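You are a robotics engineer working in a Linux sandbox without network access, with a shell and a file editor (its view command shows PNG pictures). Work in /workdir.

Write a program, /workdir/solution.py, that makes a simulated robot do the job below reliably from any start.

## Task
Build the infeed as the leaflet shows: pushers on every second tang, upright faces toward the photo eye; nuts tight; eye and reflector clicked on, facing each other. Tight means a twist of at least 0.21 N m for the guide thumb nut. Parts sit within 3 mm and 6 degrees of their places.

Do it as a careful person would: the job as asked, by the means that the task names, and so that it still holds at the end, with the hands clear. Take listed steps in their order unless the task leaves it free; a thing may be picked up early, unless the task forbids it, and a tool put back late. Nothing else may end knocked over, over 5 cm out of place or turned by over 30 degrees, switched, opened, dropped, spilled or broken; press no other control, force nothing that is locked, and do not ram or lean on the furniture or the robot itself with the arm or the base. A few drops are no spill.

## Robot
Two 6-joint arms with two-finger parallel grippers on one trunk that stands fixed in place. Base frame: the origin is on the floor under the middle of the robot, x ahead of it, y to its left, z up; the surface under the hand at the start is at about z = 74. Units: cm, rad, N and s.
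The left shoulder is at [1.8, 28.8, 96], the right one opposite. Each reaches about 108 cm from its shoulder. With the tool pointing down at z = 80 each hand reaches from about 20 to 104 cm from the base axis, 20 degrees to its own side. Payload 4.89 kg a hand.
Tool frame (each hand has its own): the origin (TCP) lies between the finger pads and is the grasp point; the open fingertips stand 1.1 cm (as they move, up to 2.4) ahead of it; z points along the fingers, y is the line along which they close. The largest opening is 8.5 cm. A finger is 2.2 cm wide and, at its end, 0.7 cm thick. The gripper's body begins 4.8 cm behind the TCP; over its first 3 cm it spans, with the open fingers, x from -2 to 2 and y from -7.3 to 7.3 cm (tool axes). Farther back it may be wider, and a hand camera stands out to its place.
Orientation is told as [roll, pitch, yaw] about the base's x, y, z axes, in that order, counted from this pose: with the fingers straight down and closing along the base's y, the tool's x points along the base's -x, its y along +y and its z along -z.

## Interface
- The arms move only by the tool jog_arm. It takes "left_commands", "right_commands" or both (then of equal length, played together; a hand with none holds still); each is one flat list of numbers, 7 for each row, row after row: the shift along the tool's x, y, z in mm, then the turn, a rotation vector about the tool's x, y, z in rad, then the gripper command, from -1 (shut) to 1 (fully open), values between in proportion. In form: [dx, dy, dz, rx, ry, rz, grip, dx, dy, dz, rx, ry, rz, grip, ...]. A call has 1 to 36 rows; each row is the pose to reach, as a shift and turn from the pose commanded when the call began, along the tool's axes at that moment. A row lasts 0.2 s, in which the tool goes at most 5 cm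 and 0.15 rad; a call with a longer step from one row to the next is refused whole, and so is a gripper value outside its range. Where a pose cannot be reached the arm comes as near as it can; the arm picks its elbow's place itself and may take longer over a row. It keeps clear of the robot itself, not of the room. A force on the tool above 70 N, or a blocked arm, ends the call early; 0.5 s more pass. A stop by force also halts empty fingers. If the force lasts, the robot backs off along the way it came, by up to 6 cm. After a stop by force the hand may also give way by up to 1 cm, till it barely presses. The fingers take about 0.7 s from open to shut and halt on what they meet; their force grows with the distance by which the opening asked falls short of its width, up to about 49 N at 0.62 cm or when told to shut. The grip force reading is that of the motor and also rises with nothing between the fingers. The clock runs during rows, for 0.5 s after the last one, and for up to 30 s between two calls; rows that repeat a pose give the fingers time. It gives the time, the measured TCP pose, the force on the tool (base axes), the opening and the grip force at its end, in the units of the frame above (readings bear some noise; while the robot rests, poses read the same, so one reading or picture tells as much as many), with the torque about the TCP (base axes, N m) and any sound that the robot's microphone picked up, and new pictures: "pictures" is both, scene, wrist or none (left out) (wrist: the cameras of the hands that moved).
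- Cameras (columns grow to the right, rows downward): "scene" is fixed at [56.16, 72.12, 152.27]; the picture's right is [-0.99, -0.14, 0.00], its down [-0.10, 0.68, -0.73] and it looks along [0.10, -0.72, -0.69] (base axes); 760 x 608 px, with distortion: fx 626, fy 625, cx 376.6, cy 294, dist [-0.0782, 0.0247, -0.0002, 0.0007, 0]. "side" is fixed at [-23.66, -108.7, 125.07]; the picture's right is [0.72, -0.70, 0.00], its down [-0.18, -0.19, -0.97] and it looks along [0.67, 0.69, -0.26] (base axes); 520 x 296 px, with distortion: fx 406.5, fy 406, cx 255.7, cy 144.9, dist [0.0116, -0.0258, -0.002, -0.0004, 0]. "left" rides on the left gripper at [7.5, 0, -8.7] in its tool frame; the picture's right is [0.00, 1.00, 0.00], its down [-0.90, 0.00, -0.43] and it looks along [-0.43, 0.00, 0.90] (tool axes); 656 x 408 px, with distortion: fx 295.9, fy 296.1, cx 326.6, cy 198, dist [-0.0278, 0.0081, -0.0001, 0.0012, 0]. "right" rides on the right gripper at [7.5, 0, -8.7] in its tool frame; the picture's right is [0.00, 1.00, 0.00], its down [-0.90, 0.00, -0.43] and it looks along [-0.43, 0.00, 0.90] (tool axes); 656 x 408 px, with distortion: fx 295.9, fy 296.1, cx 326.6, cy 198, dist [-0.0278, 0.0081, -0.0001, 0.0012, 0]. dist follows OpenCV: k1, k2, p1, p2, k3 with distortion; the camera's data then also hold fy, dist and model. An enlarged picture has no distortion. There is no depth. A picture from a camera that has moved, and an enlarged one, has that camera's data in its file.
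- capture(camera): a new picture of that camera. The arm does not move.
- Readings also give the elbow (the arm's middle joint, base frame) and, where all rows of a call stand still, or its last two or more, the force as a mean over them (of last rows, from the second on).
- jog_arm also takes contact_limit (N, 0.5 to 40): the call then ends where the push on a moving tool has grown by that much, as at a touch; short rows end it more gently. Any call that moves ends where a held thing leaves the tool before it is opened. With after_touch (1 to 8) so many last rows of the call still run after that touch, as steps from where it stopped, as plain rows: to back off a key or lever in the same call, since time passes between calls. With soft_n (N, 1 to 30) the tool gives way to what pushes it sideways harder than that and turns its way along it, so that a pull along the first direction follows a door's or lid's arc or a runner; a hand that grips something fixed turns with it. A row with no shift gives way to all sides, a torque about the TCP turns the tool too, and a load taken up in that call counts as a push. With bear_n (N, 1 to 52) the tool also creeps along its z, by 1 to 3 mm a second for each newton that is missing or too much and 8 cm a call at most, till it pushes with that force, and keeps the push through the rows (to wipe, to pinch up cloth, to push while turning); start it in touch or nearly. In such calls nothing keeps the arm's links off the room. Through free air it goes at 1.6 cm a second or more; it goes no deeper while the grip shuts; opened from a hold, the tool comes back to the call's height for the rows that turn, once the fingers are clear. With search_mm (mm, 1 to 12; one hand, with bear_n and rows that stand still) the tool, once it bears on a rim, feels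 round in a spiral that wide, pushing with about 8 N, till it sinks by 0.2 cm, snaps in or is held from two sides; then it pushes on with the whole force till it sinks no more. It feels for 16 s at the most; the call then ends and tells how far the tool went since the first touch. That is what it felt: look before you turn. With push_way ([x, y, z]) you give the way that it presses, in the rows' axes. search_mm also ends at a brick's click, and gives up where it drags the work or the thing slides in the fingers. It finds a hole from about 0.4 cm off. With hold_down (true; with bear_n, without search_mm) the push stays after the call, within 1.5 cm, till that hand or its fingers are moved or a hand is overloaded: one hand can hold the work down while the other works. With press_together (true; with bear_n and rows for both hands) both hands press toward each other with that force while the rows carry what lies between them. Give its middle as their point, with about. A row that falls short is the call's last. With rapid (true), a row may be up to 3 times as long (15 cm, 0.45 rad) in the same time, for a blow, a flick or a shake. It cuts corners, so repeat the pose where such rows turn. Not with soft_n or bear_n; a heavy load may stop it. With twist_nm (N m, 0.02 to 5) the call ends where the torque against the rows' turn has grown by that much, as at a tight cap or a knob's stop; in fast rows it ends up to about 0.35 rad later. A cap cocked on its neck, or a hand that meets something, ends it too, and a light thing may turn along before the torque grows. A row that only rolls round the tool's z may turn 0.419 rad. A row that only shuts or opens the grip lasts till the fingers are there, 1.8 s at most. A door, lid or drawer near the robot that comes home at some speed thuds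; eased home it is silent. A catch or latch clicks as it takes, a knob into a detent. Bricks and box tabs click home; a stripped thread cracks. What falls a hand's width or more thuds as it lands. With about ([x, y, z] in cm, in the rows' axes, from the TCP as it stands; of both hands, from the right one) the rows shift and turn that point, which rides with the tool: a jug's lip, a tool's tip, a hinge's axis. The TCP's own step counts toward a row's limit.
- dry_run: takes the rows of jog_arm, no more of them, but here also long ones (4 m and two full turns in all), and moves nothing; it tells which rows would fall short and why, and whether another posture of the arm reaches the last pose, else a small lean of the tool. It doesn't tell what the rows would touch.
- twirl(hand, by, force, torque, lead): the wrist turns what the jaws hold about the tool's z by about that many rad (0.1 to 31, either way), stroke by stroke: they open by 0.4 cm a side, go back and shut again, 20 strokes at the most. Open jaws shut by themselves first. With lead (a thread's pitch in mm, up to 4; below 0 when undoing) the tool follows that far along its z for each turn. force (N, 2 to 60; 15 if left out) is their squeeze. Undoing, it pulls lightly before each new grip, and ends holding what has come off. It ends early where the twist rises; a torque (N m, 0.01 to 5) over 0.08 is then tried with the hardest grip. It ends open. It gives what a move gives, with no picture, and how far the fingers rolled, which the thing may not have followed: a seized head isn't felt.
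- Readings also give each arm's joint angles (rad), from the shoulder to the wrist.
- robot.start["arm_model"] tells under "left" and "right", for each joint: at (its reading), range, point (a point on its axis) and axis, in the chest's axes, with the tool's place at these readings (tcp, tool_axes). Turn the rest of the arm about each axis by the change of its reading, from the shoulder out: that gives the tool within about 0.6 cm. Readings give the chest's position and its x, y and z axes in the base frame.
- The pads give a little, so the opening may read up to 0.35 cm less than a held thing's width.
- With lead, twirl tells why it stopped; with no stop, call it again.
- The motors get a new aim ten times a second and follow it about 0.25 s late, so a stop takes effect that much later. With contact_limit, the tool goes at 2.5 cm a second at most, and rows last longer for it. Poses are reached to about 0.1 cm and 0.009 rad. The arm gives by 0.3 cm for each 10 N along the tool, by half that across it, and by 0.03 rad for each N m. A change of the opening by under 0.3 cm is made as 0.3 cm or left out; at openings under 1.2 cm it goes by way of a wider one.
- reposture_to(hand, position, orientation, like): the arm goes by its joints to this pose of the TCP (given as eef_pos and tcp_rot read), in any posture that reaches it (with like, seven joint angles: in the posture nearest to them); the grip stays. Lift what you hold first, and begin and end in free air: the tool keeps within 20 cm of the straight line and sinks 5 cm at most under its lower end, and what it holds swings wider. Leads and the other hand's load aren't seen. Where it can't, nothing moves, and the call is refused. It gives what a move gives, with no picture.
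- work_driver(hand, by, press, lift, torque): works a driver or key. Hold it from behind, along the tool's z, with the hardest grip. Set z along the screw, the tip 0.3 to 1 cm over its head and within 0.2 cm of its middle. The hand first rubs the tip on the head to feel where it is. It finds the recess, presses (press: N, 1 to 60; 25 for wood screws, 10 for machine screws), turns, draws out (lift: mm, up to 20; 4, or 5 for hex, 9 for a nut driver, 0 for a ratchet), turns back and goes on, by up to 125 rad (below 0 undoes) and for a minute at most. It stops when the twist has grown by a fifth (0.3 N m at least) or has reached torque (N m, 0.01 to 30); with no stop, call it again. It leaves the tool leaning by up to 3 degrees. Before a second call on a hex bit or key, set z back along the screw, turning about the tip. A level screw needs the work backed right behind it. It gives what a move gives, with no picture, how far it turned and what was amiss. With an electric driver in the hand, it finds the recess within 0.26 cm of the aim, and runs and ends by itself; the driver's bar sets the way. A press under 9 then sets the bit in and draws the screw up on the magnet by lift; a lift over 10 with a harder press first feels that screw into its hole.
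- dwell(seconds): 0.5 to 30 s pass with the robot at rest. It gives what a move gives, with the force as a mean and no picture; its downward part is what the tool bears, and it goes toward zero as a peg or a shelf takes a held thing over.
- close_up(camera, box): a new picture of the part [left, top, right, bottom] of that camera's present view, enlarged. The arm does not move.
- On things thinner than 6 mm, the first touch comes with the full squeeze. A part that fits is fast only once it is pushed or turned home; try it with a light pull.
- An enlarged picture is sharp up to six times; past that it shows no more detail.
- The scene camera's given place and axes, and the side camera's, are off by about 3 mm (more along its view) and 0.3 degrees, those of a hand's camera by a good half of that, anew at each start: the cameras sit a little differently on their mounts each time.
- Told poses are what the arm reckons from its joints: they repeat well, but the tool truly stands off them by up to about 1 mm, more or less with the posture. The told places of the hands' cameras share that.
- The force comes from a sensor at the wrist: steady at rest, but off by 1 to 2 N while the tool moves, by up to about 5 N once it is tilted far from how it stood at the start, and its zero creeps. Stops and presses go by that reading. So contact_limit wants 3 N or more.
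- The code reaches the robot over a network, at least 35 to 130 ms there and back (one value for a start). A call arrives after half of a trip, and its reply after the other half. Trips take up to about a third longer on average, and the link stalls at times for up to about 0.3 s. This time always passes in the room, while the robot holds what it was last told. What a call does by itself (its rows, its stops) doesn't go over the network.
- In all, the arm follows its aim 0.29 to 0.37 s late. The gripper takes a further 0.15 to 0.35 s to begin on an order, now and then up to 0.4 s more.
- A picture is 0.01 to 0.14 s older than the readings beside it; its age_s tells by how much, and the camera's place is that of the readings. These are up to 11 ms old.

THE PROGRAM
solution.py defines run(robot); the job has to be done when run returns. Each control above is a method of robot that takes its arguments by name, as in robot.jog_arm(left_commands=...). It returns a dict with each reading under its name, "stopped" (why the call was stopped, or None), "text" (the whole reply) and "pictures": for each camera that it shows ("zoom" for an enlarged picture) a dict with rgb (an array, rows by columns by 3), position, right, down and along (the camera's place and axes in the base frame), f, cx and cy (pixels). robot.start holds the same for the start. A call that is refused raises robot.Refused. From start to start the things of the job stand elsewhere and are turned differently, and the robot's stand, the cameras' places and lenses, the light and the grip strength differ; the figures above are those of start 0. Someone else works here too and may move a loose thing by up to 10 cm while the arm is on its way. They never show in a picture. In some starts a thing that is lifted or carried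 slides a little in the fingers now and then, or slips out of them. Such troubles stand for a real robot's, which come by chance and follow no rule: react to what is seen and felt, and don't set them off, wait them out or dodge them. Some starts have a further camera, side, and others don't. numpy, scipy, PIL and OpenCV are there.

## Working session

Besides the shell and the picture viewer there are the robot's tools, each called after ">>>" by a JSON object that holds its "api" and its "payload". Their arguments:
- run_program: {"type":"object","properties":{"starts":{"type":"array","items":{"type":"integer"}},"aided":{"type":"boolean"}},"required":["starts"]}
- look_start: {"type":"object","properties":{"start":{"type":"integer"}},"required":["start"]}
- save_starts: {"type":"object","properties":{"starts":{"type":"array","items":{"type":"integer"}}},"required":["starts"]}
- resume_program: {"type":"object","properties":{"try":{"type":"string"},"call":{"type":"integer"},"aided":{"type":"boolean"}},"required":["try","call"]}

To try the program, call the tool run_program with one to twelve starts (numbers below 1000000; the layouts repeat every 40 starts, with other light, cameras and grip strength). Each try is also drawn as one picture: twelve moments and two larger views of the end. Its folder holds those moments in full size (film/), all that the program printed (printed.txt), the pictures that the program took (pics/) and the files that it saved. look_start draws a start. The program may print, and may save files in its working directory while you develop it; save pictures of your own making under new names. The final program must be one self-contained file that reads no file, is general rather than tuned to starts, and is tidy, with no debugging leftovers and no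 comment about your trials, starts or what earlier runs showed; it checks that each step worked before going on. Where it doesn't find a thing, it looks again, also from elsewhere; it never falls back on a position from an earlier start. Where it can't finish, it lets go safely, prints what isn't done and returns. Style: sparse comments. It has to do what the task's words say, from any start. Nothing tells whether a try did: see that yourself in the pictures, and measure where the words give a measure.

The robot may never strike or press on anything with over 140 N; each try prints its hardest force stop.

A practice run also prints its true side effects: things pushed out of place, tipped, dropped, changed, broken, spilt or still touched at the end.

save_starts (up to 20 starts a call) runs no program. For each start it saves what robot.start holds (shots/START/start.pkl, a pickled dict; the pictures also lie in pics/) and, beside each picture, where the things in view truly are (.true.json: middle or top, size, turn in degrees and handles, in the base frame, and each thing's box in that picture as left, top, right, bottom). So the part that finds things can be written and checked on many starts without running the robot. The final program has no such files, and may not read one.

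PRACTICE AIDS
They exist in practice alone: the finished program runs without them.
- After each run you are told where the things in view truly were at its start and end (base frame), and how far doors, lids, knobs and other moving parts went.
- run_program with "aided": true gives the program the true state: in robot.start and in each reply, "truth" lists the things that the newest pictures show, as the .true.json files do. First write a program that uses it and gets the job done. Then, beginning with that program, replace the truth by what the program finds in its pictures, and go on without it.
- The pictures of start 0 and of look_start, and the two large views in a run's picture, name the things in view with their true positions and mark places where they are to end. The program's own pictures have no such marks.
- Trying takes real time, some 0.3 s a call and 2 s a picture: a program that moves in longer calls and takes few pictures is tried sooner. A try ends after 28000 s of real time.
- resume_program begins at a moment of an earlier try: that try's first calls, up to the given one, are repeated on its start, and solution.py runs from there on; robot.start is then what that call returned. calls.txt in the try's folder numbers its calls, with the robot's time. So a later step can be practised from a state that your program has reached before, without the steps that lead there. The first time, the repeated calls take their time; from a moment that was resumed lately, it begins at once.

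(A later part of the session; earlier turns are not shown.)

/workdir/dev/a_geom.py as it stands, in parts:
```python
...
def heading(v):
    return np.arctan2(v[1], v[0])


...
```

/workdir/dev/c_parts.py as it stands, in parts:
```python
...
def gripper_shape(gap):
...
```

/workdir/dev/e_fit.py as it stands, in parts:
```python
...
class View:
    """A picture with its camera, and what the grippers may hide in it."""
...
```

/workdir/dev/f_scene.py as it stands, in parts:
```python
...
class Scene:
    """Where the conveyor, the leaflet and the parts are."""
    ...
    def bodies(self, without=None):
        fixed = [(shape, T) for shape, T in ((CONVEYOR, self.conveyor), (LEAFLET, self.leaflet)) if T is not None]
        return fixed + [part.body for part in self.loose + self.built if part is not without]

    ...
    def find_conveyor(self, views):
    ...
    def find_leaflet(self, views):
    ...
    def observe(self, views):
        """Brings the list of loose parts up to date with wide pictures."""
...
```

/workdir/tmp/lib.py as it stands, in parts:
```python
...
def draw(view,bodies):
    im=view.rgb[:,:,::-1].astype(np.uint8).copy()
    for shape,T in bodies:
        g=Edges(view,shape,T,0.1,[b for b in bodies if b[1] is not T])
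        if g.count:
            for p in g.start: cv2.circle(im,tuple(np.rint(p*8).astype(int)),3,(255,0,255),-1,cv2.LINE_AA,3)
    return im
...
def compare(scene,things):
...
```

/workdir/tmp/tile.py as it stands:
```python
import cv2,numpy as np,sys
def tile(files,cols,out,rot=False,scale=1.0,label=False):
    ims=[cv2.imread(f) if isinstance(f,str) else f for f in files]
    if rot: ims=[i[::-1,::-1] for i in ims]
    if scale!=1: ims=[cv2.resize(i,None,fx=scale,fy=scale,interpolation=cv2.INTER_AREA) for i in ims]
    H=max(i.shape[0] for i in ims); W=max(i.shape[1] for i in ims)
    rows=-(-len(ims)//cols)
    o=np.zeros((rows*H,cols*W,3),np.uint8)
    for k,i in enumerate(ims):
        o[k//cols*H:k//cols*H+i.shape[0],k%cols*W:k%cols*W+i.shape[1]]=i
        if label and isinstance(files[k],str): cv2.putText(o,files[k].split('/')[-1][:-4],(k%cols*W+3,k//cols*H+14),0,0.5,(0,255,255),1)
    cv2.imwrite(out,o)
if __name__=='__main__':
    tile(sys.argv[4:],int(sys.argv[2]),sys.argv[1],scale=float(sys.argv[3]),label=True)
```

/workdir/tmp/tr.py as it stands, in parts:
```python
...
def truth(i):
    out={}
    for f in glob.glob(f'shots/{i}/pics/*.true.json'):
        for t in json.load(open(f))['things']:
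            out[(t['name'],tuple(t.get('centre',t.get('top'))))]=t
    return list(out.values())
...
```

```bash
cd /workdir && cat dev/f_scene.py dev/x_explore.py tmp/lib.py tmp/tr.py; cat solution.py | tail -40
```

```text
# ---------------------------------------------------------------- finding things

class Part:
    def __init__(self, kind, T, score=0.0):
        self.kind, self.T, self.score = kind, T, score

    @property
    def body(self):
        return self.kind.shape, self.T

    @property
    def middle(self):
        return apply(self.T, self.kind.shape.middle)


def cover(view, bodies, grow=0):
    """The pixels that these shapes take up."""
    mask = np.zeros(view.size[::-1], np.uint8)
    for shape, T in bodies:
        to_camera = inv(view.T) @ T
        for solid in shape.solids:
            local = apply(to_camera, solid)
            if local[:, 2].min() > 0.5:
                cv2.fillConvexPoly(mask, cv2.convexHull(np.rint(view.pixels(local)).astype(np.int32)), 1)
    return cv2.dilate(mask, np.ones((2 * grow + 1,) * 2, np.uint8)) > 0


def paints(rgb, bench):
    """Masks for the colours of the kit, told apart relative to the colour of the bench."""
    relative = (rgb + 4) / (bench + 4)
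    r, g, b = np.moveaxis(relative, -1, 0)
    most, least = relative.max(-1), relative.min(-1)
    warm = (r > 1.9 * g) & (r > 2.5 * b) & (r > 0.7)
    red = warm & (g - b < 0.1 * r)
    return {"orange": warm & ~red, "red": red, "green": (g > 1.5 * r) & (g > 1.3 * b) & (g > 0.4),
            "blue": (b > 2.0 * r) & (b > 1.25 * g) & (b > 0.4), "pale": (least > 1.3) & (most < 1.6 * least),
            "dark": (g < 0.64) & (b < 0.64) & (r < 0.9)}


def best_place(views, inside, outside, places):
    """Of these (x, y, yaw), the one where the inside points look brightest against the outside points."""
    total = np.zeros(len(places))
    cos, sin = np.cos(places[:, 2:]), np.sin(places[:, 2:])
    points = np.vstack([inside, outside])
    world = np.stack([places[:, :1] + cos * points[:, 0] - sin * points[:, 1],
                      places[:, 1:2] + sin * points[:, 0] + cos * points[:, 1], 0 * cos + points[:, 2]], -1)
    for view in views:
        light = np.log(cv2.GaussianBlur(view.rgb.min(2), (0, 0), 1.5) + 20)
        light[cover(view, view.blockers, 3)] = np.nan
        light[[0, -1]] = light[:, [0, -1]] = np.nan
        for i in range(0, len(places), 5000):
            values = view.sample(view.project(world[i:i + 5000]), light)
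            total[i:i + 5000] += np.nansum(np.clip(values[:, :len(inside)] - values[:, len(inside):], -0.3, 0.7), 1)
    return places[total.argmax()]


def grid_of(*axes):
    return np.stack(np.meshgrid(*axes, indexing="ij"), -1).reshape(-1, len(axes))


class Scene:
    """Where the conveyor, the leaflet and the parts are."""

    def __init__(self):
        self.conveyor = self.leaflet = self.bench = None
        self.loose, self.built = [], []

    def bodies(self, without=None):
        fixed = [(shape, T) for shape, T in ((CONVEYOR, self.conveyor), (LEAFLET, self.leaflet)) if T is not None]
        return fixed + [part.body for part in self.loose + self.built if part is not without]

    def on_bench(self, points, margin=0.0):
        local = apply(inv(self.conveyor), points)
        return (np.abs(local[..., 0] + 2) < 65 - margin) & (np.abs(local[..., 1] - 8) < 35 - margin)

    def find_conveyor(self, views):
        pairs = [((x, s * a), (x, s * b)) for x in np.linspace(-13, 14, 7) for s in (1, -1)
                 for a, b in ((2, 0.6), (5.2, 6.9))]
        pairs += [((a, y), (b, y)) for y in (-5, -2.2, 2.2, 5) for a, b in ((-13.6, -15.4), (14.2, 18.8))]
        pairs += [((14.0, y), (16.4, y)) for y in (-4, 4)] * 3
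        inside, outside = (np.c_[side, np.full(len(side), TABLE + DECK)] for side in np.swapaxes(pairs, 0, 1))
        place = best_place(views, inside, outside, grid_of(np.arange(58, 98, 0.8), np.arange(-30, 42, 0.8),
                                                           np.arange(-0.15, 0.16, 0.075) - np.pi / 2))
        place = best_place(views, inside, outside, place + grid_of(np.arange(-1, 1.1, 0.25), np.arange(-3, 3.1, 0.25),
                                                                   np.arange(-0.06, 0.07, 0.02)))
        T = pose((*place[:2], TABLE + DECK), rot(Z * place[2]))
        T, score, _ = fit(views, CONVEYOR, T, (0.6, 1.2, 0, 0, 0, 0.03))
        self.conveyor = T if score > 0.4 else None
        return self.conveyor is not None

    def find_leaflet(self, views):
        pairs = [((x, 1.0), (x, -1.5)) for x in np.linspace(-20, 20, 11)]
        pairs += [((s * 20.2, up), (s * 22.5, up)) for up in (1, 3, 6, 10, 15) for s in (1, -1)]
        inside, outside = (np.c_[side[:, 0], side[:, 1] * 0.48 - 9.4, side[:, 1] * 0.88 + TABLE]
                           for side in np.swapaxes(pairs, 0, 1))
        around = grid_of(np.arange(16, 38, 0.8), np.arange(-16, 20, 1.0), np.arange(-0.28, 0.29, 0.035))
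        place = best_place(views, inside, outside, around + [*self.conveyor[:2, 3], heading(self.conveyor[:, 0])])
        T = pose((*place[:2], TABLE), rot(Z * place[2]))
        self.leaflet = fit(views, LEAFLET, T, (0.8, 0.8, 0, 0, 0, 0.03), self.bodies())[0]

    def open_bench(self, view, bodies, grow=2):
        """The pixels that show the bench or something not yet known on it."""
        rim = [(x, y) for x in np.linspace(-67, 63, 27) for y in (-27, 43)]
        rim += [(x, y) for x in (-67, 63) for y in np.linspace(-27, 43, 15)]
        columns, rows = np.arange(0, view.size[0] + 7, 8), np.arange(0, view.size[1] + 7, 8)
        local = apply(inv(self.conveyor), view.ground(grid_of(rows, columns)[:, ::-1], TABLE + 1))
        depth = np.minimum(65 - np.abs(local[:, 0] + 2), 35 - np.abs(local[:, 1] - 8)).reshape(len(rows), -1)
        pixels = grid_of(np.arange(view.size[1]), np.arange(view.size[0]))[:, ::-1].reshape(*view.size[::-1], 2)
        inside = view.sample(pixels / 8, np.clip(depth, -20, 20).astype(np.float32)) > 0
        return inside & ~cover(view, view.blockers, 4) & ~cover(view, bodies, grow)

    def colour_share(self, view, part, others):
        """How much of what should show of a part has its colours, and how many pixels should show."""
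        mine = cover(view, [part.body]) & ~cover(view, view.blockers, 3)
        rows, columns = np.nonzero(mine)
        if len(rows) < 20:
            return 0.0, 0
        pick = np.linspace(0, len(rows) - 1, 200).astype(int)
        pixels = np.c_[columns[pick], rows[pick]]
        seen = view.sees(view.ground(pixels, apply(part.T, part.kind.shape.corners)[:, 2].max()), others)
        if not seen.any():
            return 0.0, 0
        masks = paints(view.sample(pixels[None, seen])[0], self.bench)
        return np.any([masks[name] for name in part.kind.paints], 0).mean(), len(rows) * seen.mean()

    def settle(self, views, part, reach, others):
        """Fits a part that lies on the bench; true if its edges and colours bear it out."""
        shape = part.kind.shape
        upright_round = part.kind.turned and abs(part.T[2, 2]) > 0.99
        turn = 0 if upright_round else min(reach / shape.radius, 0.25)
        T, score, count = fit(views, shape, part.T, (reach, reach, 0, 0, 0, turn), others)
        found = Part(part.kind, T, score)
        shares, sizes = np.array([self.colour_share(view, found, others) for view in views]).T
        if count < 0.15 * len(shape.points) or not sizes.any():
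            return None
        share = shares @ sizes / sizes.sum()
        good = score > 0.4 and share > (0.25 if part.kind is GUIDE else 0.65)
        found.score = score + 0.3 * share if good else 0.0
        return found

    def guesses(self, view, kind, blob, masks, free, rests):
        """Poses of a small part that fill a blob of its colours, best first."""
        rows, columns = np.nonzero(blob)
        centre = np.array([columns.mean(), rows.mean()])
        pad = int(3.5 * view.focal[0] / np.linalg.norm(view.ground([centre], TABLE)[0] - view.T[:3, 3]))
        corner = np.maximum(centre.astype(int) - pad, 0)
        window = np.s_[corner[1]:int(centre[1]) + pad, corner[0]:int(centre[0]) + pad]
        shows = free[window]
        found = []
        for down, _ in rests:
            for yaw in np.arange(1 if kind.turned and abs(down[2]) > 0.99 else 24) * np.pi / 12:
                height = apply(kind.lying(down, (0, 0), yaw), kind.shape.middle)[2]
                place, aim = view.ground([centre], height)[0], centre
                for _ in range(2):
                    T = kind.lying(down, place, yaw)
                    labels = np.zeros(shows.shape, np.uint8)
                    solids = [apply(T, solid) for solid in kind.shape.solids]
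                    for i in np.argsort([-np.linalg.norm(solid.mean(0) - view.T[:3, 3]) for solid in solids]):
                        outline = np.rint((view.project(solids[i]) - corner) * 4).astype(np.int32)
                        cv2.fillConvexPoly(labels, cv2.convexHull(outline), int(i) + 1, shift=2)
                    labels[~shows] = 0
                    keyed = np.isin(labels, [i + 1 for i, name in enumerate(kind.paints) if name == masks["key"]])
                    if not keyed.any():
                        break
                    aim = aim + centre - corner - np.argwhere(keyed).mean(0)[::-1]
                    tried, place = T, view.ground([aim], height)[0]
                else:
                    match = sum(np.sum((labels == i + 1) & masks[name][window]) for i, name in enumerate(kind.paints))
                    found.append((match / np.sum((labels > 0) | blob[window]), tuple(down), tried))
        return sorted(found, key=lambda guess: -guess[0])

    def small_part(self, views, view, kind, blob, masks, free, tries):
        best = None
        for rests in (kind.rests[:2 if kind is EYE else 1], kind.rests[2 if kind is EYE else 1:]):
            tried = []
            for overlap, _, T in self.guesses(view, kind, blob, masks, free, rests):
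                if overlap < 0.5 or len(tried) >= tries:
                    break
                if all(np.linalg.norm(rotvec(inv(T) @ other)) > 0.4 for other in tried):
                    tried.append(T)
                    part = self.settle(views, Part(kind, T), 0.35, self.bodies())
                    if part and part.score > (best.score + 0.01 if best else 0):
                        best = part
            if best and best.score > 0.95:
                break
        return best

    def find_small(self, views, kind, key, tries=3):
        for view in views:
            masks = paints(cv2.GaussianBlur(view.rgb, (0, 0), 0.7), self.bench)
            masks["key"] = key
            free = self.open_bench(view, self.bodies(), 1)
            scale = view.focal[0] / (view.T[2, 3] - TABLE)
            kernel = cv2.getStructuringElement(cv2.MORPH_ELLIPSE, (int((1.2 if kind is NUT else 0.4) * scale) | 1,) * 2)
            count, labels, stats, centres = cv2.connectedComponentsWithStats(
                cv2.morphologyEx((masks[key] & free).astype(np.uint8), cv2.MORPH_OPEN, kernel))
            for i in range(1, count):
                spot = view.ground([centres[i]], TABLE + 1.5)[0]
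                ray = spot - view.T[:3, 3]
                area = stats[i, 4] * (ray @ view.T[:3, 2]) ** 3 / np.linalg.norm(ray) / view.focal[0] ** 2
                if 1.2 < area < 22 and all(np.linalg.norm(part.middle[:2] - spot[:2]) > 1.6 for part in self.loose):
                    part = self.small_part(views, view, kind, labels == i, masks, free, tries)
                    if part:
                        self.loose.append(part)

    def find_long(self, views, kind):
        cell = 0.4
        xs, ys = np.arange(-30, 46, cell) + self.conveyor[0, 3], np.arange(-70, 70, cell) + self.conveyor[1, 3]
        ground = grid_of(xs, ys, [TABLE + 1.0]).reshape(len(xs), len(ys), 3)
        votes, looks = np.zeros((2, len(xs), len(ys)), np.float32)
        for view in views:
            free = self.open_bench(view, self.bodies())
            free[[0, -1]] = free[:, [0, -1]] = False
            pixels = view.project(ground)
            looks += view.sample(pixels, free.astype(np.float32))
            votes += view.sample(pixels, (free & paints(view.rgb, self.bench)[kind.paints[0]]).astype(np.float32))
        evidence = (votes - 0.3 * looks) / np.maximum(looks, 1)
        half_width = np.ptp(kind.shape.corners[:, 1]) / 2
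        offsets = grid_of(np.arange(-40, 41) * cell, np.arange(-40, 41) * cell).reshape(81, 81, 2)
        yaws = np.arange(60) * np.pi / 60
        for _ in range(4):
            if np.sum(evidence > 0.2) * cell ** 2 < 15:
                return
            scores = []
            for yaw in yaws:
                along, across = np.abs(np.moveaxis(offsets @ rot(Z * yaw)[:2, :2], -1, 0))
                inside = (along < 13.5) & (across < half_width)
                rim = (along < 15) & (across < half_width + 0.8) & ~inside
                scores.append(cv2.filter2D(evidence, -1, ((inside - 0.6 * rim) / inside.sum()).astype(np.float32)))
            k, i, j = np.unravel_index(np.argmax(scores), (len(yaws), len(xs), len(ys)))
            if scores[k][i, j] < 0.17:
                return
            guesses = [kind.lying(-Z, ground[i, j], yaws[k] + flip) for flip in (0, np.pi)[:3 - len(kind.twins)]]
            parts = [self.settle(views, Part(kind, T), 1.3, self.bodies()) for T in guesses]
            best = max(filter(None, parts), key=lambda part: part.score, default=None)
            if best and best.score:
                self.loose.append(best)
            along, across = np.abs(np.moveaxis((ground - ground[i, j]) @ rot(Z * yaws[k]), -1, 0))[:2]
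            evidence[(along < 14.5) & (across < half_width + 0.7)] = 0

    def observe(self, views):
        """Brings the list of loose parts up to date with wide pictures."""
        bare = [view.rgb[self.open_bench(view, self.bodies())][::7] for view in views]
        if sum(map(len, bare)) > 500:
            self.bench = np.median(np.vstack(bare), 0)
        for part in list(self.loose):
            others = self.bodies(part)
            spots = apply(part.T, part.kind.shape.points[::5])
            near = [view for view in views if view.sees(spots, others).mean() > 0.6]
            found = self.settle(near, part, 0.4, others) if near else None
            if found and not found.score:
                self.loose.remove(part)
            elif found:
                part.T, part.score = found.T, found.score
        for kind, key in ((PUSHER, "orange"), (EYE, "blue"), (REFLECTOR, "red")):
            self.find_small(views, kind, key, 4)
        self.find_long(views, STRIP)
        self.find_long(views, GUIDE)
        self.find_small(views, NUT, "dark")


import pickle,time
MOUNT=pose([7.5,0,-8.7],np.array([[0,1,0],[-.9025,0,-.4307],[-.4307,0,.9025]]).T)
class Bot:
    def __init__(s,robot):
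        s.r=robot; s.last=robot.start; s.grip={'left':1.,'right':1.}; s.kin={h:Kinematics(robot.start,h) for h in HANDS}; s.data={}
    def tool(s,h):
        return pose(s.last[h+'_eef_pos'],Rotation.from_euler('xyz',s.last[h+'_tcp_rot']).as_matrix()@TOOL_DOWN)
    def line(s,h,A,B,step):
        ya,la=yaw_and_lean(A); yb,lb=yaw_and_lean(B)
        dr=s.kin[h].solve(B)[1]-s.kin[h].solve(A)[1]
        dy=dr+wrap(yb-ya-dr)
        n=int(max(np.linalg.norm(B[:3,3]-A[:3,3])/step,(abs(dy)+np.linalg.norm(lb-la))/0.14))+1
        return [pose(A[:3,3]+t*(B[:3,3]-A[:3,3]),tool_turn(ya+t*dy,la+t*(lb-la))) for t in np.arange(1,n+1)/n]
    def move(s,h,*goals,gap=None,step=4.,hold=0,**kw):
        if gap is not None: s.grip[h]=float(np.clip(gap/8.5*2-1,-1,1))
        path=[s.tool(h)]
        for G in goals: path+=s.line(h,path[-1],G,step)
        path=path[1:]+[path[-1]]*hold
        while path:
            A=inv(s.tool(h)); rows=[]
            while path and len(rows)<36*7:
                D=A@path[0]; w=rotvec(D)
                if np.linalg.norm(w)>2.9: break
                rows+=[*D[:3,3]*10,*w,s.grip[h]]; path.pop(0)
            s.last=s.r.jog_arm(**{h+'_commands':[float(x) for x in rows]},**kw)
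            if s.last['stopped']: print('stopped',s.last['stopped']); break
        return s.last
    def err(s,h,G):
        D=inv(G)@s.tool(h); return np.round(D[:3,3],3),np.round(rotvec(D),4)
    def shot(s,cam,name,box=None):
        r=s.r.capture(camera=cam) if box is None else s.r.close_up(camera=cam,box=[float(b) for b in box])
        p=list(r['pictures'].values())[0]; p['hand']=cam; p['tools']={h:s.tool(h) for h in HANDS}; p['gaps']={h:s.last[h+'_finger_gap'] for h in HANDS}
        s.data[name]=p
        return p
    def zoom(s,h,P,name,z=6):
        d=apply(inv(s.tool(h)@MOUNT),P); u,v=326.6+296*d[0]/d[2],198+296*d[1]/d[2]; w,hh=328/z,204/z
        u=np.clip(u,w,656-w); v=np.clip(v,hh,408-hh)
        return s.shot(h,name,[u-w,v-hh,u+w,v+hh])
    def save(s): pickle.dump(s.data,open('data.pkl','wb'))
import glob,pickle,sys,time,json,os
sys.path.insert(0,'/workdir/tmp')
exec(''.join(open(f).read() for f in sorted(glob.glob('/workdir/dev/[a-i]_*.py'))))
from tile import tile
np.set_printoptions(precision=2,suppress=True,linewidth=170)
def draw(view,bodies):
    im=view.rgb[:,:,::-1].astype(np.uint8).copy()
    for shape,T in bodies:
        g=Edges(view,shape,T,0.1,[b for b in bodies if b[1] is not T])
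        if g.count:
            for p in g.start: cv2.circle(im,tuple(np.rint(p*8).astype(int)),3,(255,0,255),-1,cv2.LINE_AA,3)
    return im
NAMES={'chain pusher':PUSHER,'wear strip':STRIP,'side guide':GUIDE,'guide thumb nut':NUT,'photo eye':EYE,'reflector':REFLECTOR}
def compare(scene,things):
    out=[]; used=set()
    for t in things:
        k=NAMES.get(t['name'])
        if not k: continue
        c=[p for p in scene.loose if p.kind is k and np.linalg.norm(p.middle[:2]-t['centre'][:2])<1.5]
        if not c: out.append(f"MISS {k.name} {t['centre'][:2]}"); continue
        p=c[0]; used.add(id(p)); e=np.linalg.norm(p.middle-t['centre'])
        ax=p.T[:3,0] if k not in (EYE,REFLECTOR) else (p.T[:3,0] if k is EYE else p.T[:3,1])
        a=np.degrees(heading(ax))-t['yaw']+(90 if k is EYE else 0)
        m={PUSHER:360,GUIDE:360,STRIP:180,NUT:1e-9}.get(k,180); a=(a+m/2)%m-m/2
        if e>0.7 or abs(a)>10 or (k not in(EYE,REFLECTOR) and p.T[2,2]<.99): out.append(f"BAD {k.name} {t['centre'][:2]} e{e:.1f} a{a:.0f} s{p.score:.2f} up{p.T[2,2]:.1f}")
    out+=[f'EXTRA {p.kind.name} {p.middle[:2].round(0)} s{p.score:.2f}' for p in scene.loose if id(p) not in used]
    return out
import json,glob
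def truth(i):
    out={}
    for f in glob.glob(f'shots/{i}/pics/*.true.json'):
        for t in json.load(open(f))['things']:
            out[(t['name'],tuple(t.get('centre',t.get('top'))))]=t
    return list(out.values())
if __name__=='__main__':
  import collections,numpy as np
  d=collections.defaultdict(list)
  for i in range(40):
    T=truth(i)
    print(i,dict(collections.Counter(t['name'] for t in T)))
    for t in T: d[t['name']].append(t)
  for k,v in d.items():
    c=np.array([t['centre'] for t in v])
    print(k,len(v),c.min(0),c.max(0),set(tuple(t['size']) for t in v),set(t['tilt'] for t in v), set(tuple(t.keys()) for t in v))
    print(sorted(int(t['yaw']) for t in v))
        ya,la=yaw_and_lean(A); yb,lb=yaw_and_lean(B)
        dr=s.kin[h].solve(B)[1]-s.kin[h].solve(A)[1]
        dy=dr+wrap(yb-ya-dr)
        n=int(max(np.linalg.norm(B[:3,3]-A[:3,3])/step,(abs(dy)+np.linalg.norm(lb-la))/0.14))+1
        return [pose(A[:3,3]+t*(B[:3,3]-A[:3,3]),tool_turn(ya+t*dy,la+t*(lb-la))) for t in np.arange(1,n+1)/n]
    def move(s,h,*goals,gap=None,step=4.,hold=0,**kw):
        if gap is not None: s.grip[h]=float(np.clip(gap/8.5*2-1,-1,1))
        path=[s.tool(h)]
        for G in goals: path+=s.line(h,path[-1],G,step)
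        path=path[1:]+[path[-1]]*hold
        while path:
            A=inv(s.tool(h)); rows=[]
            while path and len(rows)<36*7:
                D=A@path[0]; w=rotvec(D)
                if np.linalg.norm(w)>2.9: break
                rows+=[*D[:3,3]*10,*w,s.grip[h]]; path.pop(0)
            s.last=s.r.jog_arm(**{h+'_commands':[float(x) for x in rows]},**kw)
            if s.last['stopped']: print('stopped',s.last['stopped']); break
        return s.last
    def err(s,h,G):
        D=inv(G)@s.tool(h); return np.round(D[:3,3],3),np.round(rotvec(D),4)
    def shot(s,cam,name,box=None):
        r=s.r.capture(camera=cam) if box is None else s.r.close_up(camera=cam,box=[float(b) for b in box])
        p=list(r['pictures'].values())[0]; p['hand']=cam; p['tools']={h:s.tool(h) for h in HANDS}; p['gaps']={h:s.last[h+'_finger_gap'] for h in HANDS}
        s.data[name]=p
        return p
    def zoom(s,h,P,name,z=6):
        d=apply(inv(s.tool(h)@MOUNT),P); u,v=326.6+296*d[0]/d[2],198+296*d[1]/d[2]; w,hh=328/z,204/z
        u=np.clip(u,w,656-w); v=np.clip(v,hh,408-hh)
        return s.shot(h,name,[u-w,v-hh,u+w,v+hh])
    def save(s): pickle.dump(s.data,open('data.pkl','wb'))
def run(robot):
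    b=Bot(robot)
    for h,s in (('left',1),('right',-1)): b.move(h,pose([60,s*55,105],tool_turn(0)))
    for h,s in (('left',1),('right',-1)):
        for k,(x,y) in enumerate(((76,58),(80,32),(76,8))):
            b.move(h,pose([x,s*y,104],tool_turn(-s*np.pi/2)),step=4.9,hold=1)
            b.shot(h,f'{h}{k}')
        b.move(h,pose([55,s*55,105],tool_turn(0)),step=4.9)
    b.save()
```

View /workdir/start0/pics/000_scene.png

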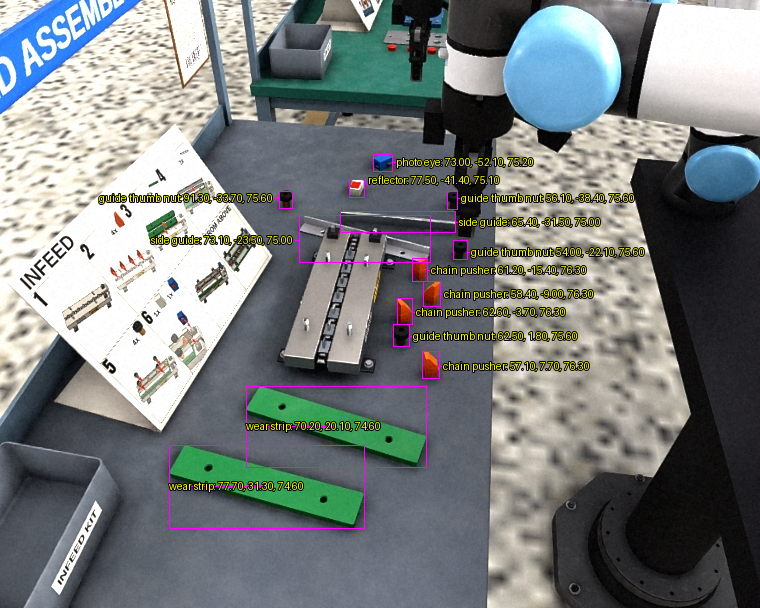

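```bash
cd /workdir && cat tmp/tile.py tmp/show.py; python tmp/show.py runs/008_start27/data.pkl 3 1 left0 left1 left2 right0 right1 right2; ls runs/008_start27 shots/0 shots/0/pics; python -c "
import sys; sys.path.insert(0,'tmp')
from tr import truth
for t in truth(27): print(t)
"
```

```text
import cv2,numpy as np,sys
def tile(files,cols,out,rot=False,scale=1.0,label=False):
    ims=[cv2.imread(f) if isinstance(f,str) else f for f in files]
    if rot: ims=[i[::-1,::-1] for i in ims]
    if scale!=1: ims=[cv2.resize(i,None,fx=scale,fy=scale,interpolation=cv2.INTER_AREA) for i in ims]
    H=max(i.shape[0] for i in ims); W=max(i.shape[1] for i in ims)
    rows=-(-len(ims)//cols)
    o=np.zeros((rows*H,cols*W,3),np.uint8)
    for k,i in enumerate(ims):
        o[k//cols*H:k//cols*H+i.shape[0],k%cols*W:k%cols*W+i.shape[1]]=i
        if label and isinstance(files[k],str): cv2.putText(o,files[k].split('/')[-1][:-4],(k%cols*W+3,k//cols*H+14),0,0.5,(0,255,255),1)
    cv2.imwrite(out,o)
if __name__=='__main__':
    tile(sys.argv[4:],int(sys.argv[2]),sys.argv[1],scale=float(sys.argv[3]),label=True)
import sys,pickle,cv2
sys.path.insert(0,'/workdir/tmp')
from tile import tile
d=pickle.load(open(sys.argv[1],'rb'))
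ims=[]
for k in sys.argv[4:]:
    im=d[k]['rgb'][:,:,::-1].copy(); cv2.putText(im,k,(3,14),0,0.5,(0,255,255),1); ims.append(im)
tile(ims,int(sys.argv[2]),'/workdir/tmp/a.png',scale=float(sys.argv[3]))
runs/008_start27:
calls.txt
data.pkl
film
film.png
pics
printed.txt
solution.py

shots/0:
pics
start.pkl

shots/0/pics:
000_left.json
000_left.png
000_left.true.json
000_right.json
000_right.png
000_right.true.json
000_scene.json
000_scene.png
000_scene.true.json
000_side.json
000_side.png
000_side.true.json
{'name': 'chain pusher', 'centre': [59.4, 30.1, 76.3], 'size': [2.2, 1.6, 4.6], 'yaw': 0.0, 'tilt': 0, 'foot_top_z': [74.0, 78.6], 'box': [217, 95, 238, 116]}
{'name': 'chain pusher', 'centre': [65.6, 18.3, 76.3], 'size': [2.2, 1.6, 4.6], 'yaw': 26.0, 'tilt': 0, 'foot_top_z': [74.0, 78.6], 'box': [148, 137, 172, 161]}
{'name': 'chain pusher', 'centre': [88.4, 25.9, 76.3], 'size': [2.2, 1.6, 4.6], 'yaw': -127.0, 'tilt': 0, 'foot_top_z': [74.0, 78.6], 'box': [226, 259, 238, 274]}
{'name': 'chain pusher', 'centre': [79.8, 1.9, 76.3], 'size': [2.2, 1.6, 4.6], 'yaw': -30.0, 'tilt': 0, 'foot_top_z': [74.0, 78.6], 'box': [70, 223, 91, 241]}
{'name': 'wear strip', 'centre': [68.2, 40.1, 74.6], 'size': [27.0, 4.8, 1.2], 'yaw': -11.0, 'tilt': 0, 'foot_top_z': [74.0, 75.2], 'box': [278, 67, 330, 234]}
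{'name': 'side guide', 'centre': [68.8, -4.3, 75.0], 'size': [27.0, 3.0, 2.1], 'yaw': 7.0, 'tilt': 0, 'foot_top_z': [74.0, 76.1], 'box': [-9, 77, 79, 235]}
{'name': 'wear strip', 'centre': [84.9, 54.4, 74.6], 'size': [27.0, 4.8, 1.2], 'yaw': -179.0, 'tilt': 0, 'foot_top_z': [74.0, 75.2], 'box': [365, 177, 401, 303]}
{'name': 'side guide', 'centre': [76.3, -28.3, 75.0], 'size': [27.0, 3.0, 2.1], 'yaw': -84.0, 'tilt': 0, 'foot_top_z': [74.0, 76.1], 'box': [-9, 195, -3, 208]}
{'name': 'guide thumb nut', 'centre': [92.3, 3.8, 75.6], 'size': [2.8, 2.8, 3.2], 'yaw': -148.0, 'tilt': 0, 'foot_top_z': [74.0, 77.2], 'box': [108, 273, 129, 292]}
{'name': 'guide thumb nut', 'centre': [69.0, -27.1, 75.6], 'size': [2.8, 2.8, 3.2], 'yaw': -76.0, 'tilt': 0, 'foot_top_z': [74.0, 77.2]}
{'name': 'guide thumb nut', 'centre': [88.0, 19.4, 75.6], 'size': [2.8, 2.8, 3.2], 'yaw': -9.0, 'tilt': 0, 'foot_top_z': [74.0, 77.2]}
{'name': 'guide thumb nut', 'centre': [85.8, -7.7, 75.6], 'size': [2.8, 2.8, 3.2], 'yaw': -27.0, 'tilt': 0, 'foot_top_z': [74.0, 77.2], 'box': [35, 245, 61, 265]}
{'name': 'photo eye', 'centre': [100.0, -13.6, 75.2], 'size': [2.4, 3.6, 3.6], 'yaw': 31.0, 'tilt': 90, 'foot_top_z': [74.0, 76.4], 'box': [37, 296, 67, 320]}
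{'name': 'reflector', 'centre': [58.3, -17.6, 75.1], 'size': [2.4, 2.2, 3.6], 'yaw': -161.0, 'tilt': 90, 'foot_top_z': [74.0, 76.1]}
```

View /workdir/tmp/a.png

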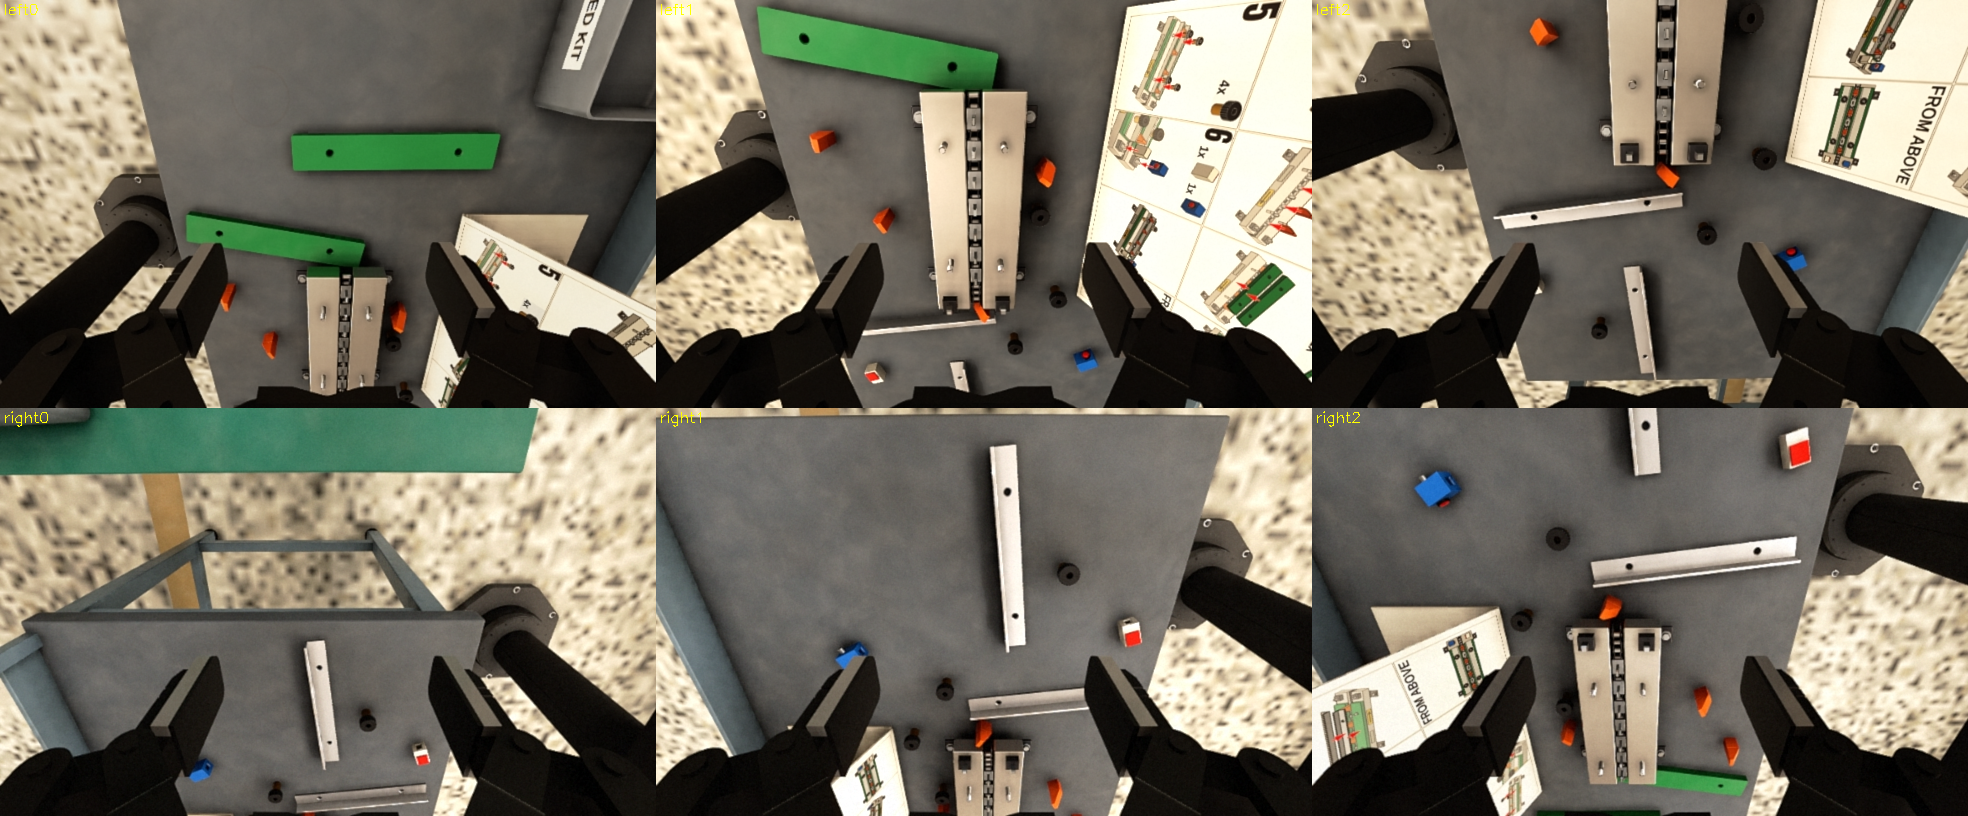

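```bash
cd /workdir && python - <<'E'
import re
s=open('dev/f_scene.py').read()
s=s.replace("""        rim = [(x, y) for x in np.linspace(-67, 63, 27) for y in (-27, 43)]
        rim += [(x, y) for x in (-67, 63) for y in np.linspace(-27, 43, 15)]
""","")
open('dev/f_scene.py','w').write(s)
E
cat > tmp/det.py <<'E'
exec(open('/workdir/tmp/lib.py').read())
from tr import truth
for st in sys.argv[1:]:
    d=pickle.load(open(f'runs/008_start{st}/data.pkl','rb'))
    views=[View(p,blockers=[(gripper_shape(8.5),p['tools'][p['hand']])]) for p in d.values()]
    sc=Scene(); t0=time.time()
    ok=sc.find_conveyor(views); t1=time.time()
    print('start',st,'conv',ok, sc.conveyor[:2,3] if ok else None, np.degrees(heading(sc.conveyor[:,0])) if ok else '')
    if not ok: continue
    sc.find_leaflet(views); t2=time.time()
    print(' leaflet',sc.leaflet[:2,3],np.degrees(heading(sc.leaflet[:,0])))
    sc.observe(views); t3=time.time()
    print(' times',round(t1-t0,1),round(t2-t1,1),round(t3-t2,1),'bench',sc.bench, [round(p.score,2) for p in sc.loose])
    for l in compare(sc,truth(int(st))): print('  ',l)
    tile([draw(v,sc.bodies()) for v in views],3,'tmp/a.png')
E
python tmp/det.py 25 19 16 9 5 6 17 27
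```

```text
start 25 conv True [89.03  1.36] -89.93609583747914
 leaflet [113.76   2.19] -87.88272552968488
 times 1.6 0.4 13.0 bench [74. 78. 76.] [np.float64(0.83), np.float64(0.96), np.float64(0.84), np.float64(0.98), np.float64(1.0), np.float64(0.72), np.float64(0.94), np.float64(0.85), np.float64(0.67), np.float64(0.86), np.float64(0.93), np.float64(0.75), np.float64(0.87), np.float64(0.83)]
   BAD pusher [66.7, 9.1] e0.2 a-11 s0.83 up1.0
   MISS thumb nut [96.8, 5.6]
   EXTRA side guide [82. 66.] s0.67
start 19 conv True [79.17 11.78] -89.9599650358471
 leaflet [108.02  14.58] -95.04211037010523
 times 1.1 0.3 8.5 bench [ 95. 101. 101.] [np.float64(1.06), np.float64(1.03), np.float64(1.04), np.float64(0.94), np.float64(0.95), np.float64(1.12), np.float64(1.05), np.float64(0.77), np.float64(0.81), np.float64(0.49), np.float64(0.67), np.float64(0.97), np.float64(0.74)]
   BAD thumb nut [62.5, -0.6] e0.4 a0 s0.74 up0.0
   BAD thumb nut [61.1, 28.4] e0.5 a-0 s0.67 up0.3
   MISS thumb nut [87.8, 3.4]
   MISS reflector [59.8, -18.7]
   EXTRA side guide [105.  66.] s0.49
start 16 conv True [79.08  1.93] -90.28694513677573
 leaflet [104.42   6.17] -100.0099731340851
 times 1.1 0.3 11.8 bench [93. 96. 87.] [np.float64(1.03), np.float64(0.77), np.float64(0.73), np.float64(0.66), np.float64(0.97), np.float64(1.11), np.float64(0.89), np.float64(0.84), np.float64(0.7), np.float64(0.95), np.float64(0.65), np.float64(0.67), np.float64(0.72)]
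   BAD pusher [61.2, 0.1] e0.7 a26 s0.66 up1.0
   BAD wear strip [68.6, 21.1] e1.1 a0 s0.89 up1.0
   MISS thumb nut [55.6, -34.1]
   BAD thumb nut [82.6, -32.6] e0.4 a0 s0.72 up0.0
   BAD thumb nut [90.1, -19.4] e0.6 a0 s0.67 up0.0
   MISS reflector [52.1, -9.3]
   EXTRA side guide [66. 66.] s0.70
start 9 conv True [79.17  1.82] -89.61352681282004
 leaflet [107.48   0.99] -94.92955964348914
 times 1.2 0.3 9.6 bench [87. 92. 93.] [np.float64(0.99), np.float64(0.88), np.float64(0.82), np.float64(0.99), np.float64(0.97), np.float64(0.9), np.float64(1.07), np.float64(1.13), np.float64(0.73), np.float64(0.89), np.float64(1.02), np.float64(1.03), np.float64(1.05), np.float64(1.03)]
   MISS thumb nut [68.9, -3.5]
   EXTRA side guide [79. 66.] s0.73
start 5 conv True [79.11 -8.43] -90.01348517692023
 leaflet [107.89 -11.67] -86.87313104636416
 times 1.1 0.3 13.8 bench [105. 105.  98.] [np.float64(0.77), np.float64(0.65), np.float64(0.91), np.float64(0.86), np.float64(0.89), np.float64(0.81), np.float64(0.96), np.float64(0.68), np.float64(0.81), np.float64(0.88), np.float64(0.89)]
   MISS pusher [80.3, 9.0]
   MISS pusher [69.7, -5.6]
   BAD pusher [68.0, -28.9] e0.5 a11 s0.65 up1.0
   MISS thumb nut [90.6, -16.2]
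   MISS reflector [89.5, -28.6]
   EXTRA side guide [80. 58.] s0.68
start 6 conv True [73.97 16.89] -90.0465561600767
 leaflet [99.32 21.56] -80.74379515250308
 times 1.0 0.3 12.5 bench [85. 97. 99.] [np.float64(0.73), np.float64(0.84), np.float64(0.94), np.float64(0.79), np.float64(0.89), np.float64(1.02), np.float64(1.14), np.float64(0.76), np.float64(0.8), np.float64(0.76), np.float64(0.83), np.float64(0.87), np.float64(0.97), np.float64(1.02), np.float64(0.76)]
   BAD thumb nut [53.0, 24.6] e0.2 a-0 s0.83 up0.0
   MISS reflector [82.0, -5.7]
   EXTRA side guide [100.  67.] s0.76
   EXTRA thumb nut [ 47. -25.] s0.76
start 17 conv True [78.78  6.86] -90.05870921492848
 leaflet [105.23  13.8 ] -100.6137866427189
 times 1.1 0.3 11.6 bench [74. 84. 90.] [np.float64(0.88), np.float64(1.07), np.float64(0.72), np.float64(1.05), np.float64(1.13), np.float64(0.88), np.float64(0.88), np.float64(1.13), np.float64(0.78), np.float64(0.75), np.float64(0.83), np.float64(0.7), np.float64(0.65)]
   MISS pusher [86.9, 11.5]
   BAD pusher [55.0, -9.5] e0.5 a-117 s0.72 up1.0
   MISS thumb nut [68.1, -5.8]
   MISS thumb nut [68.8, 0.3]
   BAD thumb nut [87.2, 5.2] e0.5 a-0 s0.70 up-1.0
   MISS reflector [61.8, 7.7]
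   EXTRA side guide [80. 72.] s1.13
   EXTRA side guide [52. 72.] s0.75
   EXTRA thumb nut [72.  8.] s0.65
start 27 conv True [79.03 21.83] -89.67348189797845
 leaflet [105.46  23.72] -89.98594977817216
 times 1.0 0.3 12.2 bench [98. 96. 88.] [np.float64(0.93), np.float64(0.84), np.float64(0.97), np.float64(0.78), np.float64(0.84), np.float64(0.93), np.float64(0.96), np.float64(1.02), np.float64(0.85), np.float64(0.69), np.float64(0.93), np.float64(0.66)]
   BAD thumb nut [92.3, 3.8] e0.4 a0 s0.69 up0.0
   BAD thumb nut [69.0, -27.1] e0.5 a-0 s0.66 up-1.0
   MISS thumb nut [88.0, 19.4]
   MISS reflector [58.3, -17.6]
```

```bash
cd /workdir && cat tmp/dims.py; tail -32 runs/006_start0/solution.py; cat runs/006_start0/calls.txt | cut -c1-200 | head -20; python - <<'E'
import pickle
s=pickle.load(open('shots/0/start.pkl','rb'))
print([k for k in s]); print({k:[x for x in v] for k,v in s['pictures'].items()}); print(s['arm_model']['left']['range'])
E
```

```text
exec(''.join(open('dev/'+f).read() for f in ('a_geom.py','b_shape.py','e_fit.py')))
import pickle,sys
sys.path.insert(0,'tmp')
from tile import tile
np.set_printoptions(precision=3,suppress=True,linewidth=150)
def gripper(gap):
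    tip=np.sqrt(5.75**2-(gap/2-0.565)**2)-3.3
    s=Shape(1)
    for k in (1,-1):
        s.box((-1.1,1.1),(k*gap/2,k*(gap/2+0.75)),(tip-1,tip),weight=0)
        s.box((-1.1,1.1),(k*gap/2,k*(gap/2+1.45)),(tip-4,tip-0.7),weight=0)
        s.box((-1.9,1.9),(k*max(gap/2-1,0.1),k*(gap/2+3.3)),(-6,tip-3.9),weight=0)
    s.box((-2,2),(-7.3,7.3),(-8,-4.8),weight=0)
    return s.done()
def draw(view,shape,T,groups=None):
    im=view.rgb[:,:,::-1].astype(np.uint8).copy()
    g=Edges(view,shape,T,0.1)
    if g.count:
        for p in g.start: cv2.circle(im,tuple(np.rint(p*8).astype(int)),6,(0,255,0),-1,cv2.LINE_AA,3)
    return im
def dimfit(build,P,freeP,views,T,freeT,cams,rounds=(0.25,0.15,0.1,0.06,0.05),camprior=(0.3,0.3,0.3,0.01,0.01,0.01)):
    """views: list of (view,camkey)"""
    keys=sorted({k for _,k in views}); cams={k:cams.get(k,np.eye(4)) for k in keys}
    for w in rounds:
        sh=build(P); dP=[(build({**P,n:P[n]+1e-8}).points-sh.points)/1e-8 for n in freeP]
        groups=[]
        for v,k in views:
            v.T=v.told@cams[k]; g=Edges(v,sh,T,2*w)
            if g.count:
                idx=[np.argmin(np.abs(sh.points-p).sum(1)) for p in g.points]
                g.key=keys.index(k); g.p0=g.points.copy(); g.dP=np.array([d[idx] for d in dP]).reshape(len(freeP),-1,3) if freeP else np.zeros((0,g.count,3)); groups.append(g)
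        n=len(freeP)
        def TT(x): return pose(T[:3,3]+x[n:n+3],rot(x[n+3:n+6])@T[:3,:3])
        def pred(g,x):
            g.points=g.p0+np.tensordot(x[:n],g.dP,1); c=x[n+6+6*g.key:n+12+6*g.key]
            return g.offsets(TT(x),g.view.T@pose(c[:3],rot(c[3:])))
        x=robust_solve(groups,pred,np.r_[[0.3]*n,np.maximum(freeT,1e-7),list(camprior)*len(keys)],(w,w*0.7))
        for i,nm in enumerate(freeP): P[nm]+=x[i]
        T=TT(x)
        for i,k in enumerate(keys): c=x[n+6+6*i:n+12+6*i]; cams[k]=cams[k]@pose(c[:3],rot(c[3:]))
    for v,k in views: v.T=v.told@cams[k]
    sh=build(P)
    print({k:round(float(v),3) for k,v in P.items()}); print('T',T[:3,3],np.degrees(rotvec(T)))
    for k in keys: print(k,cams[k][:3,3],np.degrees(rotvec(cams[k])))
    print('agree',np.array([agreement([g],T) for g in (Edges(v,sh,T,0.1) for v,_ in views) if g.count]).round(2))
    return P,T,cams
def conv(P):
    s=Shape(0.25)
    for k in (1,-1):
        s.box((P['u0'],P['u1']),(k*P['vi'],k*P['vo']),(P['zb'],0),weight=0.2)
        s.box((P['pu']-P['bu'],P['pu']+P['bu']),(k*(P['pv']-P['bv']),k*(P['pv']+P['bv'])),(0,P['bz']))
        s.box((P['pu']-P['gu'],P['pu']+P['gu']),(k*(P['pv']-P['gv']),k*(P['pv']+P['gv'])),(P['bz'],P['gz']),weight=0)
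        a,b=P['gtu'],P['gtv']
        s.mark([(P['pu']+i*a,k*P['pv']+j*b,P['gtz']) for i,j in((1,1),(-1,1),(-1,-1),(1,-1))],Z,2)
        for j in (1,-1):
            s.rod(j*P['su'],k*P['sv'],P['sr'],(0,P['sz']-0.15),weight=0,sides=12)
            s.ring((j*P['su'],k*P['sv'],P['sz']),P['str'],weight=1)
    for i in range(-3,4):
        c=i*P['pitch']+P['tu0']
        s.box((c-P['plu'],c+P['plu']),(-P['plv'],P['plv']),(P['plz']-0.01,P['plz']),open_foot=True)
        s.box((c-P['tu'],c+P['tu']),(-P['tv'],P['tv']),(P['plz'],P['tz']),weight=0.5)
        s.mark([(c+i*P['ttu'],j*P['ttv'],P['ttz']) for i,j in((1,1),(-1,1),(-1,-1),(1,-1))],Z,1)
    return s.done()
if __name__=='__main__':
    d=pickle.load(open('runs/006_start0/data.pkl','rb'))
    views=[(View(p,blockers=[(gripper(8.53),p['tools'][p['hand']])]),p['hand']) for k,p in d.items() if '_z' in k or k in('side00','side01','side10')]
    for k in range(4):
        views.append((View(pickle.load(open(f'runs/005_start0/convs{k}.pkl','rb'))),'left'))
    P=dict(u0=-14.5,u1=18,vi=1.1,vo=6.0,zb=-2.4,pu=16.3,pv=4.0,bu=1.1,bv=1.1,bz=1.3,gu=.45,gv=.45,gz=2.4,gtu=.3,gtv=.3,gtz=2.6,su=8.55,sv=3.55,sr=.4,sz=2.6,str=.3,pitch=3.81,tu0=0,plu=1.2,plv=.8,plz=-.2,tu=.55,tv=.2,tz=1.2,ttu=.42,ttv=.1,ttz=1.35)
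    T=pose([73.65,-3.16,78.15],rot(-Z*np.pi/2))
    P,T,cams=dimfit(conv,P,[],views,T,[.3,.3,0,0,0,.02],{},rounds=(.3,.2))
    P,T,cams=dimfit(conv,P,[k for k in P if k not in('gu','gv','gz','sr')],views,T,[.3,.3,0,0,0,.02],cams,rounds=(.15,.1,.07,.05,.04))
    pickle.dump((P,T,cams),open('tmp/convfit.pkl','wb'))
    sh=conv(P)
    tile([draw(views[i][0],sh,T) for i in (3,4,6,19,24,26,27,28,30)],3,'tmp/a.png')
    b=Bot(robot)
    t0=time.time()
    park={'left':pose([45,55,105],tool_turn(0)),'right':pose([45,-55,105],tool_turn(0))}
    C=np.array([73.65,-3.16,78.15])
    for h in HANDS: b.move(h,park[h])
    for h in HANDS:
        for k,yaw in enumerate((-1.57,0,1.57,3.1 if h=='right' else -3.0)):
            G=pose(C+[-2,0,17],tool_turn(yaw))
            b.move(h,G); print(h,k,b.err(h,G),b.kin[h].solve(G))
            b.last=robot.dwell(seconds=0.6); print('  dwell',b.err(h,G))
            b.move(h,G); print('  again',b.err(h,G))
            b.shot(h,f'{h}_w{k}')
            for j,y in enumerate((-15,-7,7)): b.zoom(h,C+[0,y,0],f'{h}_z{k}{j}',3)
        b.move(h,park[h])
    print(time.time()-t0)
    # conveyor sides
    for k,(P,yaw,lean) in enumerate([([50,-5,86],0,[0,-0.75,0]),([73,-40,88],1.57,[0.7,0,0])]):
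        b.move('right',pose(np.array(P)+[0,0,10],tool_turn(yaw,lean)),pose(P,tool_turn(yaw,lean)))
        b.shot('right',f'side{k}')
        if k==0:
            for j,y in enumerate((-14,10)): b.zoom('right',C+[-6,y,-2],f'side{k}{j}',4)
        else: b.zoom('right',C+[0,-18,-1],f'side{k}0',3.5)
        b.move('right',pose(np.array(P)+[0,0,12],tool_turn(yaw,lean)))
    # gripper shape
    b.move('right',pose([60,-25,104],tool_turn(1.57,[0.95,0,0])))
    for k,(yaw,gap) in enumerate([(-1.57,8.5),(-1.57,3),(-1.57,0),(0,3)]):
        b.move('left',pose([60,8,100],tool_turn(yaw)),gap=gap,hold=6); print(gap,b.last['left_finger_gap'],b.last['left_finger_force'])
        b.zoom('right',[60,8,106],f'grip{k}',1.6)
        b.zoom('right',[60,8,102],f'gripz{k}',3.5)
        b.shot('left',f'own{k}')
    b.save()
    print(time.time()-t0)
1 3.0 s jog_arm
2 5.0 s jog_arm
3 9.5 s jog_arm
4 10.7 s dwell
5 11.7 s jog_arm
6 11.9 s capture
7 12.0 s close_up
8 12.2 s close_up
9 12.4 s close_up
10 15.6 s jog_arm
11 16.8 s dwell
12 17.9 s jog_arm
13 18.0 s capture
14 18.1 s close_up
15 18.3 s close_up
16 18.4 s close_up
17 21.7 s jog_arm
18 22.9 s dwell
19 24.0 s jog_arm
20 24.1 s capture
['stopped', 'text', 'time_s', 'left_eef_pos', 'left_tcp_rot', 'left_force', 'left_ft_torque', 'left_finger_gap', 'left_finger_force', 'left_joint angles', 'left_elbow', 'right_eef_pos', 'right_tcp_rot', 'right_force', 'right_ft_torque', 'right_finger_gap', 'right_finger_force', 'right_joint angles', 'right_elbow', 'chest position', 'chest axes', 'pictures', 'arm_model']
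{'scene': ['position', 'right', 'down', 'along', 'f', 'cx', 'cy', 'fy', 'dist', 'model', 'age_s', 'rgb'], 'right': ['position', 'right', 'down', 'along', 'f', 'cx', 'cy', 'fy', 'dist', 'model', 'age_s', 'rgb'], 'left': ['position', 'right', 'down', 'along', 'f', 'cx', 'cy', 'fy', 'dist', 'model', 'age_s', 'rgb'], 'side': ['position', 'right', 'down', 'along', 'f', 'cx', 'cy', 'fy', 'dist', 'model', 'age_s', 'rgb']}
[[-2.96706, 2.96706], [-1.65806, 1.95477], [0.0, 0.0], [0.03491, 2.86234], [-1.15192, 4.76475], [-2.96706, 2.96706], [-3.05433, 3.05433]]
```

```bash
cd /workdir && python - <<'E'
import cv2
im=cv2.imread('tmp/leafm.png'); print(im.shape)
cv2.imwrite('tmp/a.png',cv2.resize(im,None,fx=0.6,fy=0.6,interpolation=cv2.INTER_AREA))
E
```

```text
(1236, 1968, 3)
```

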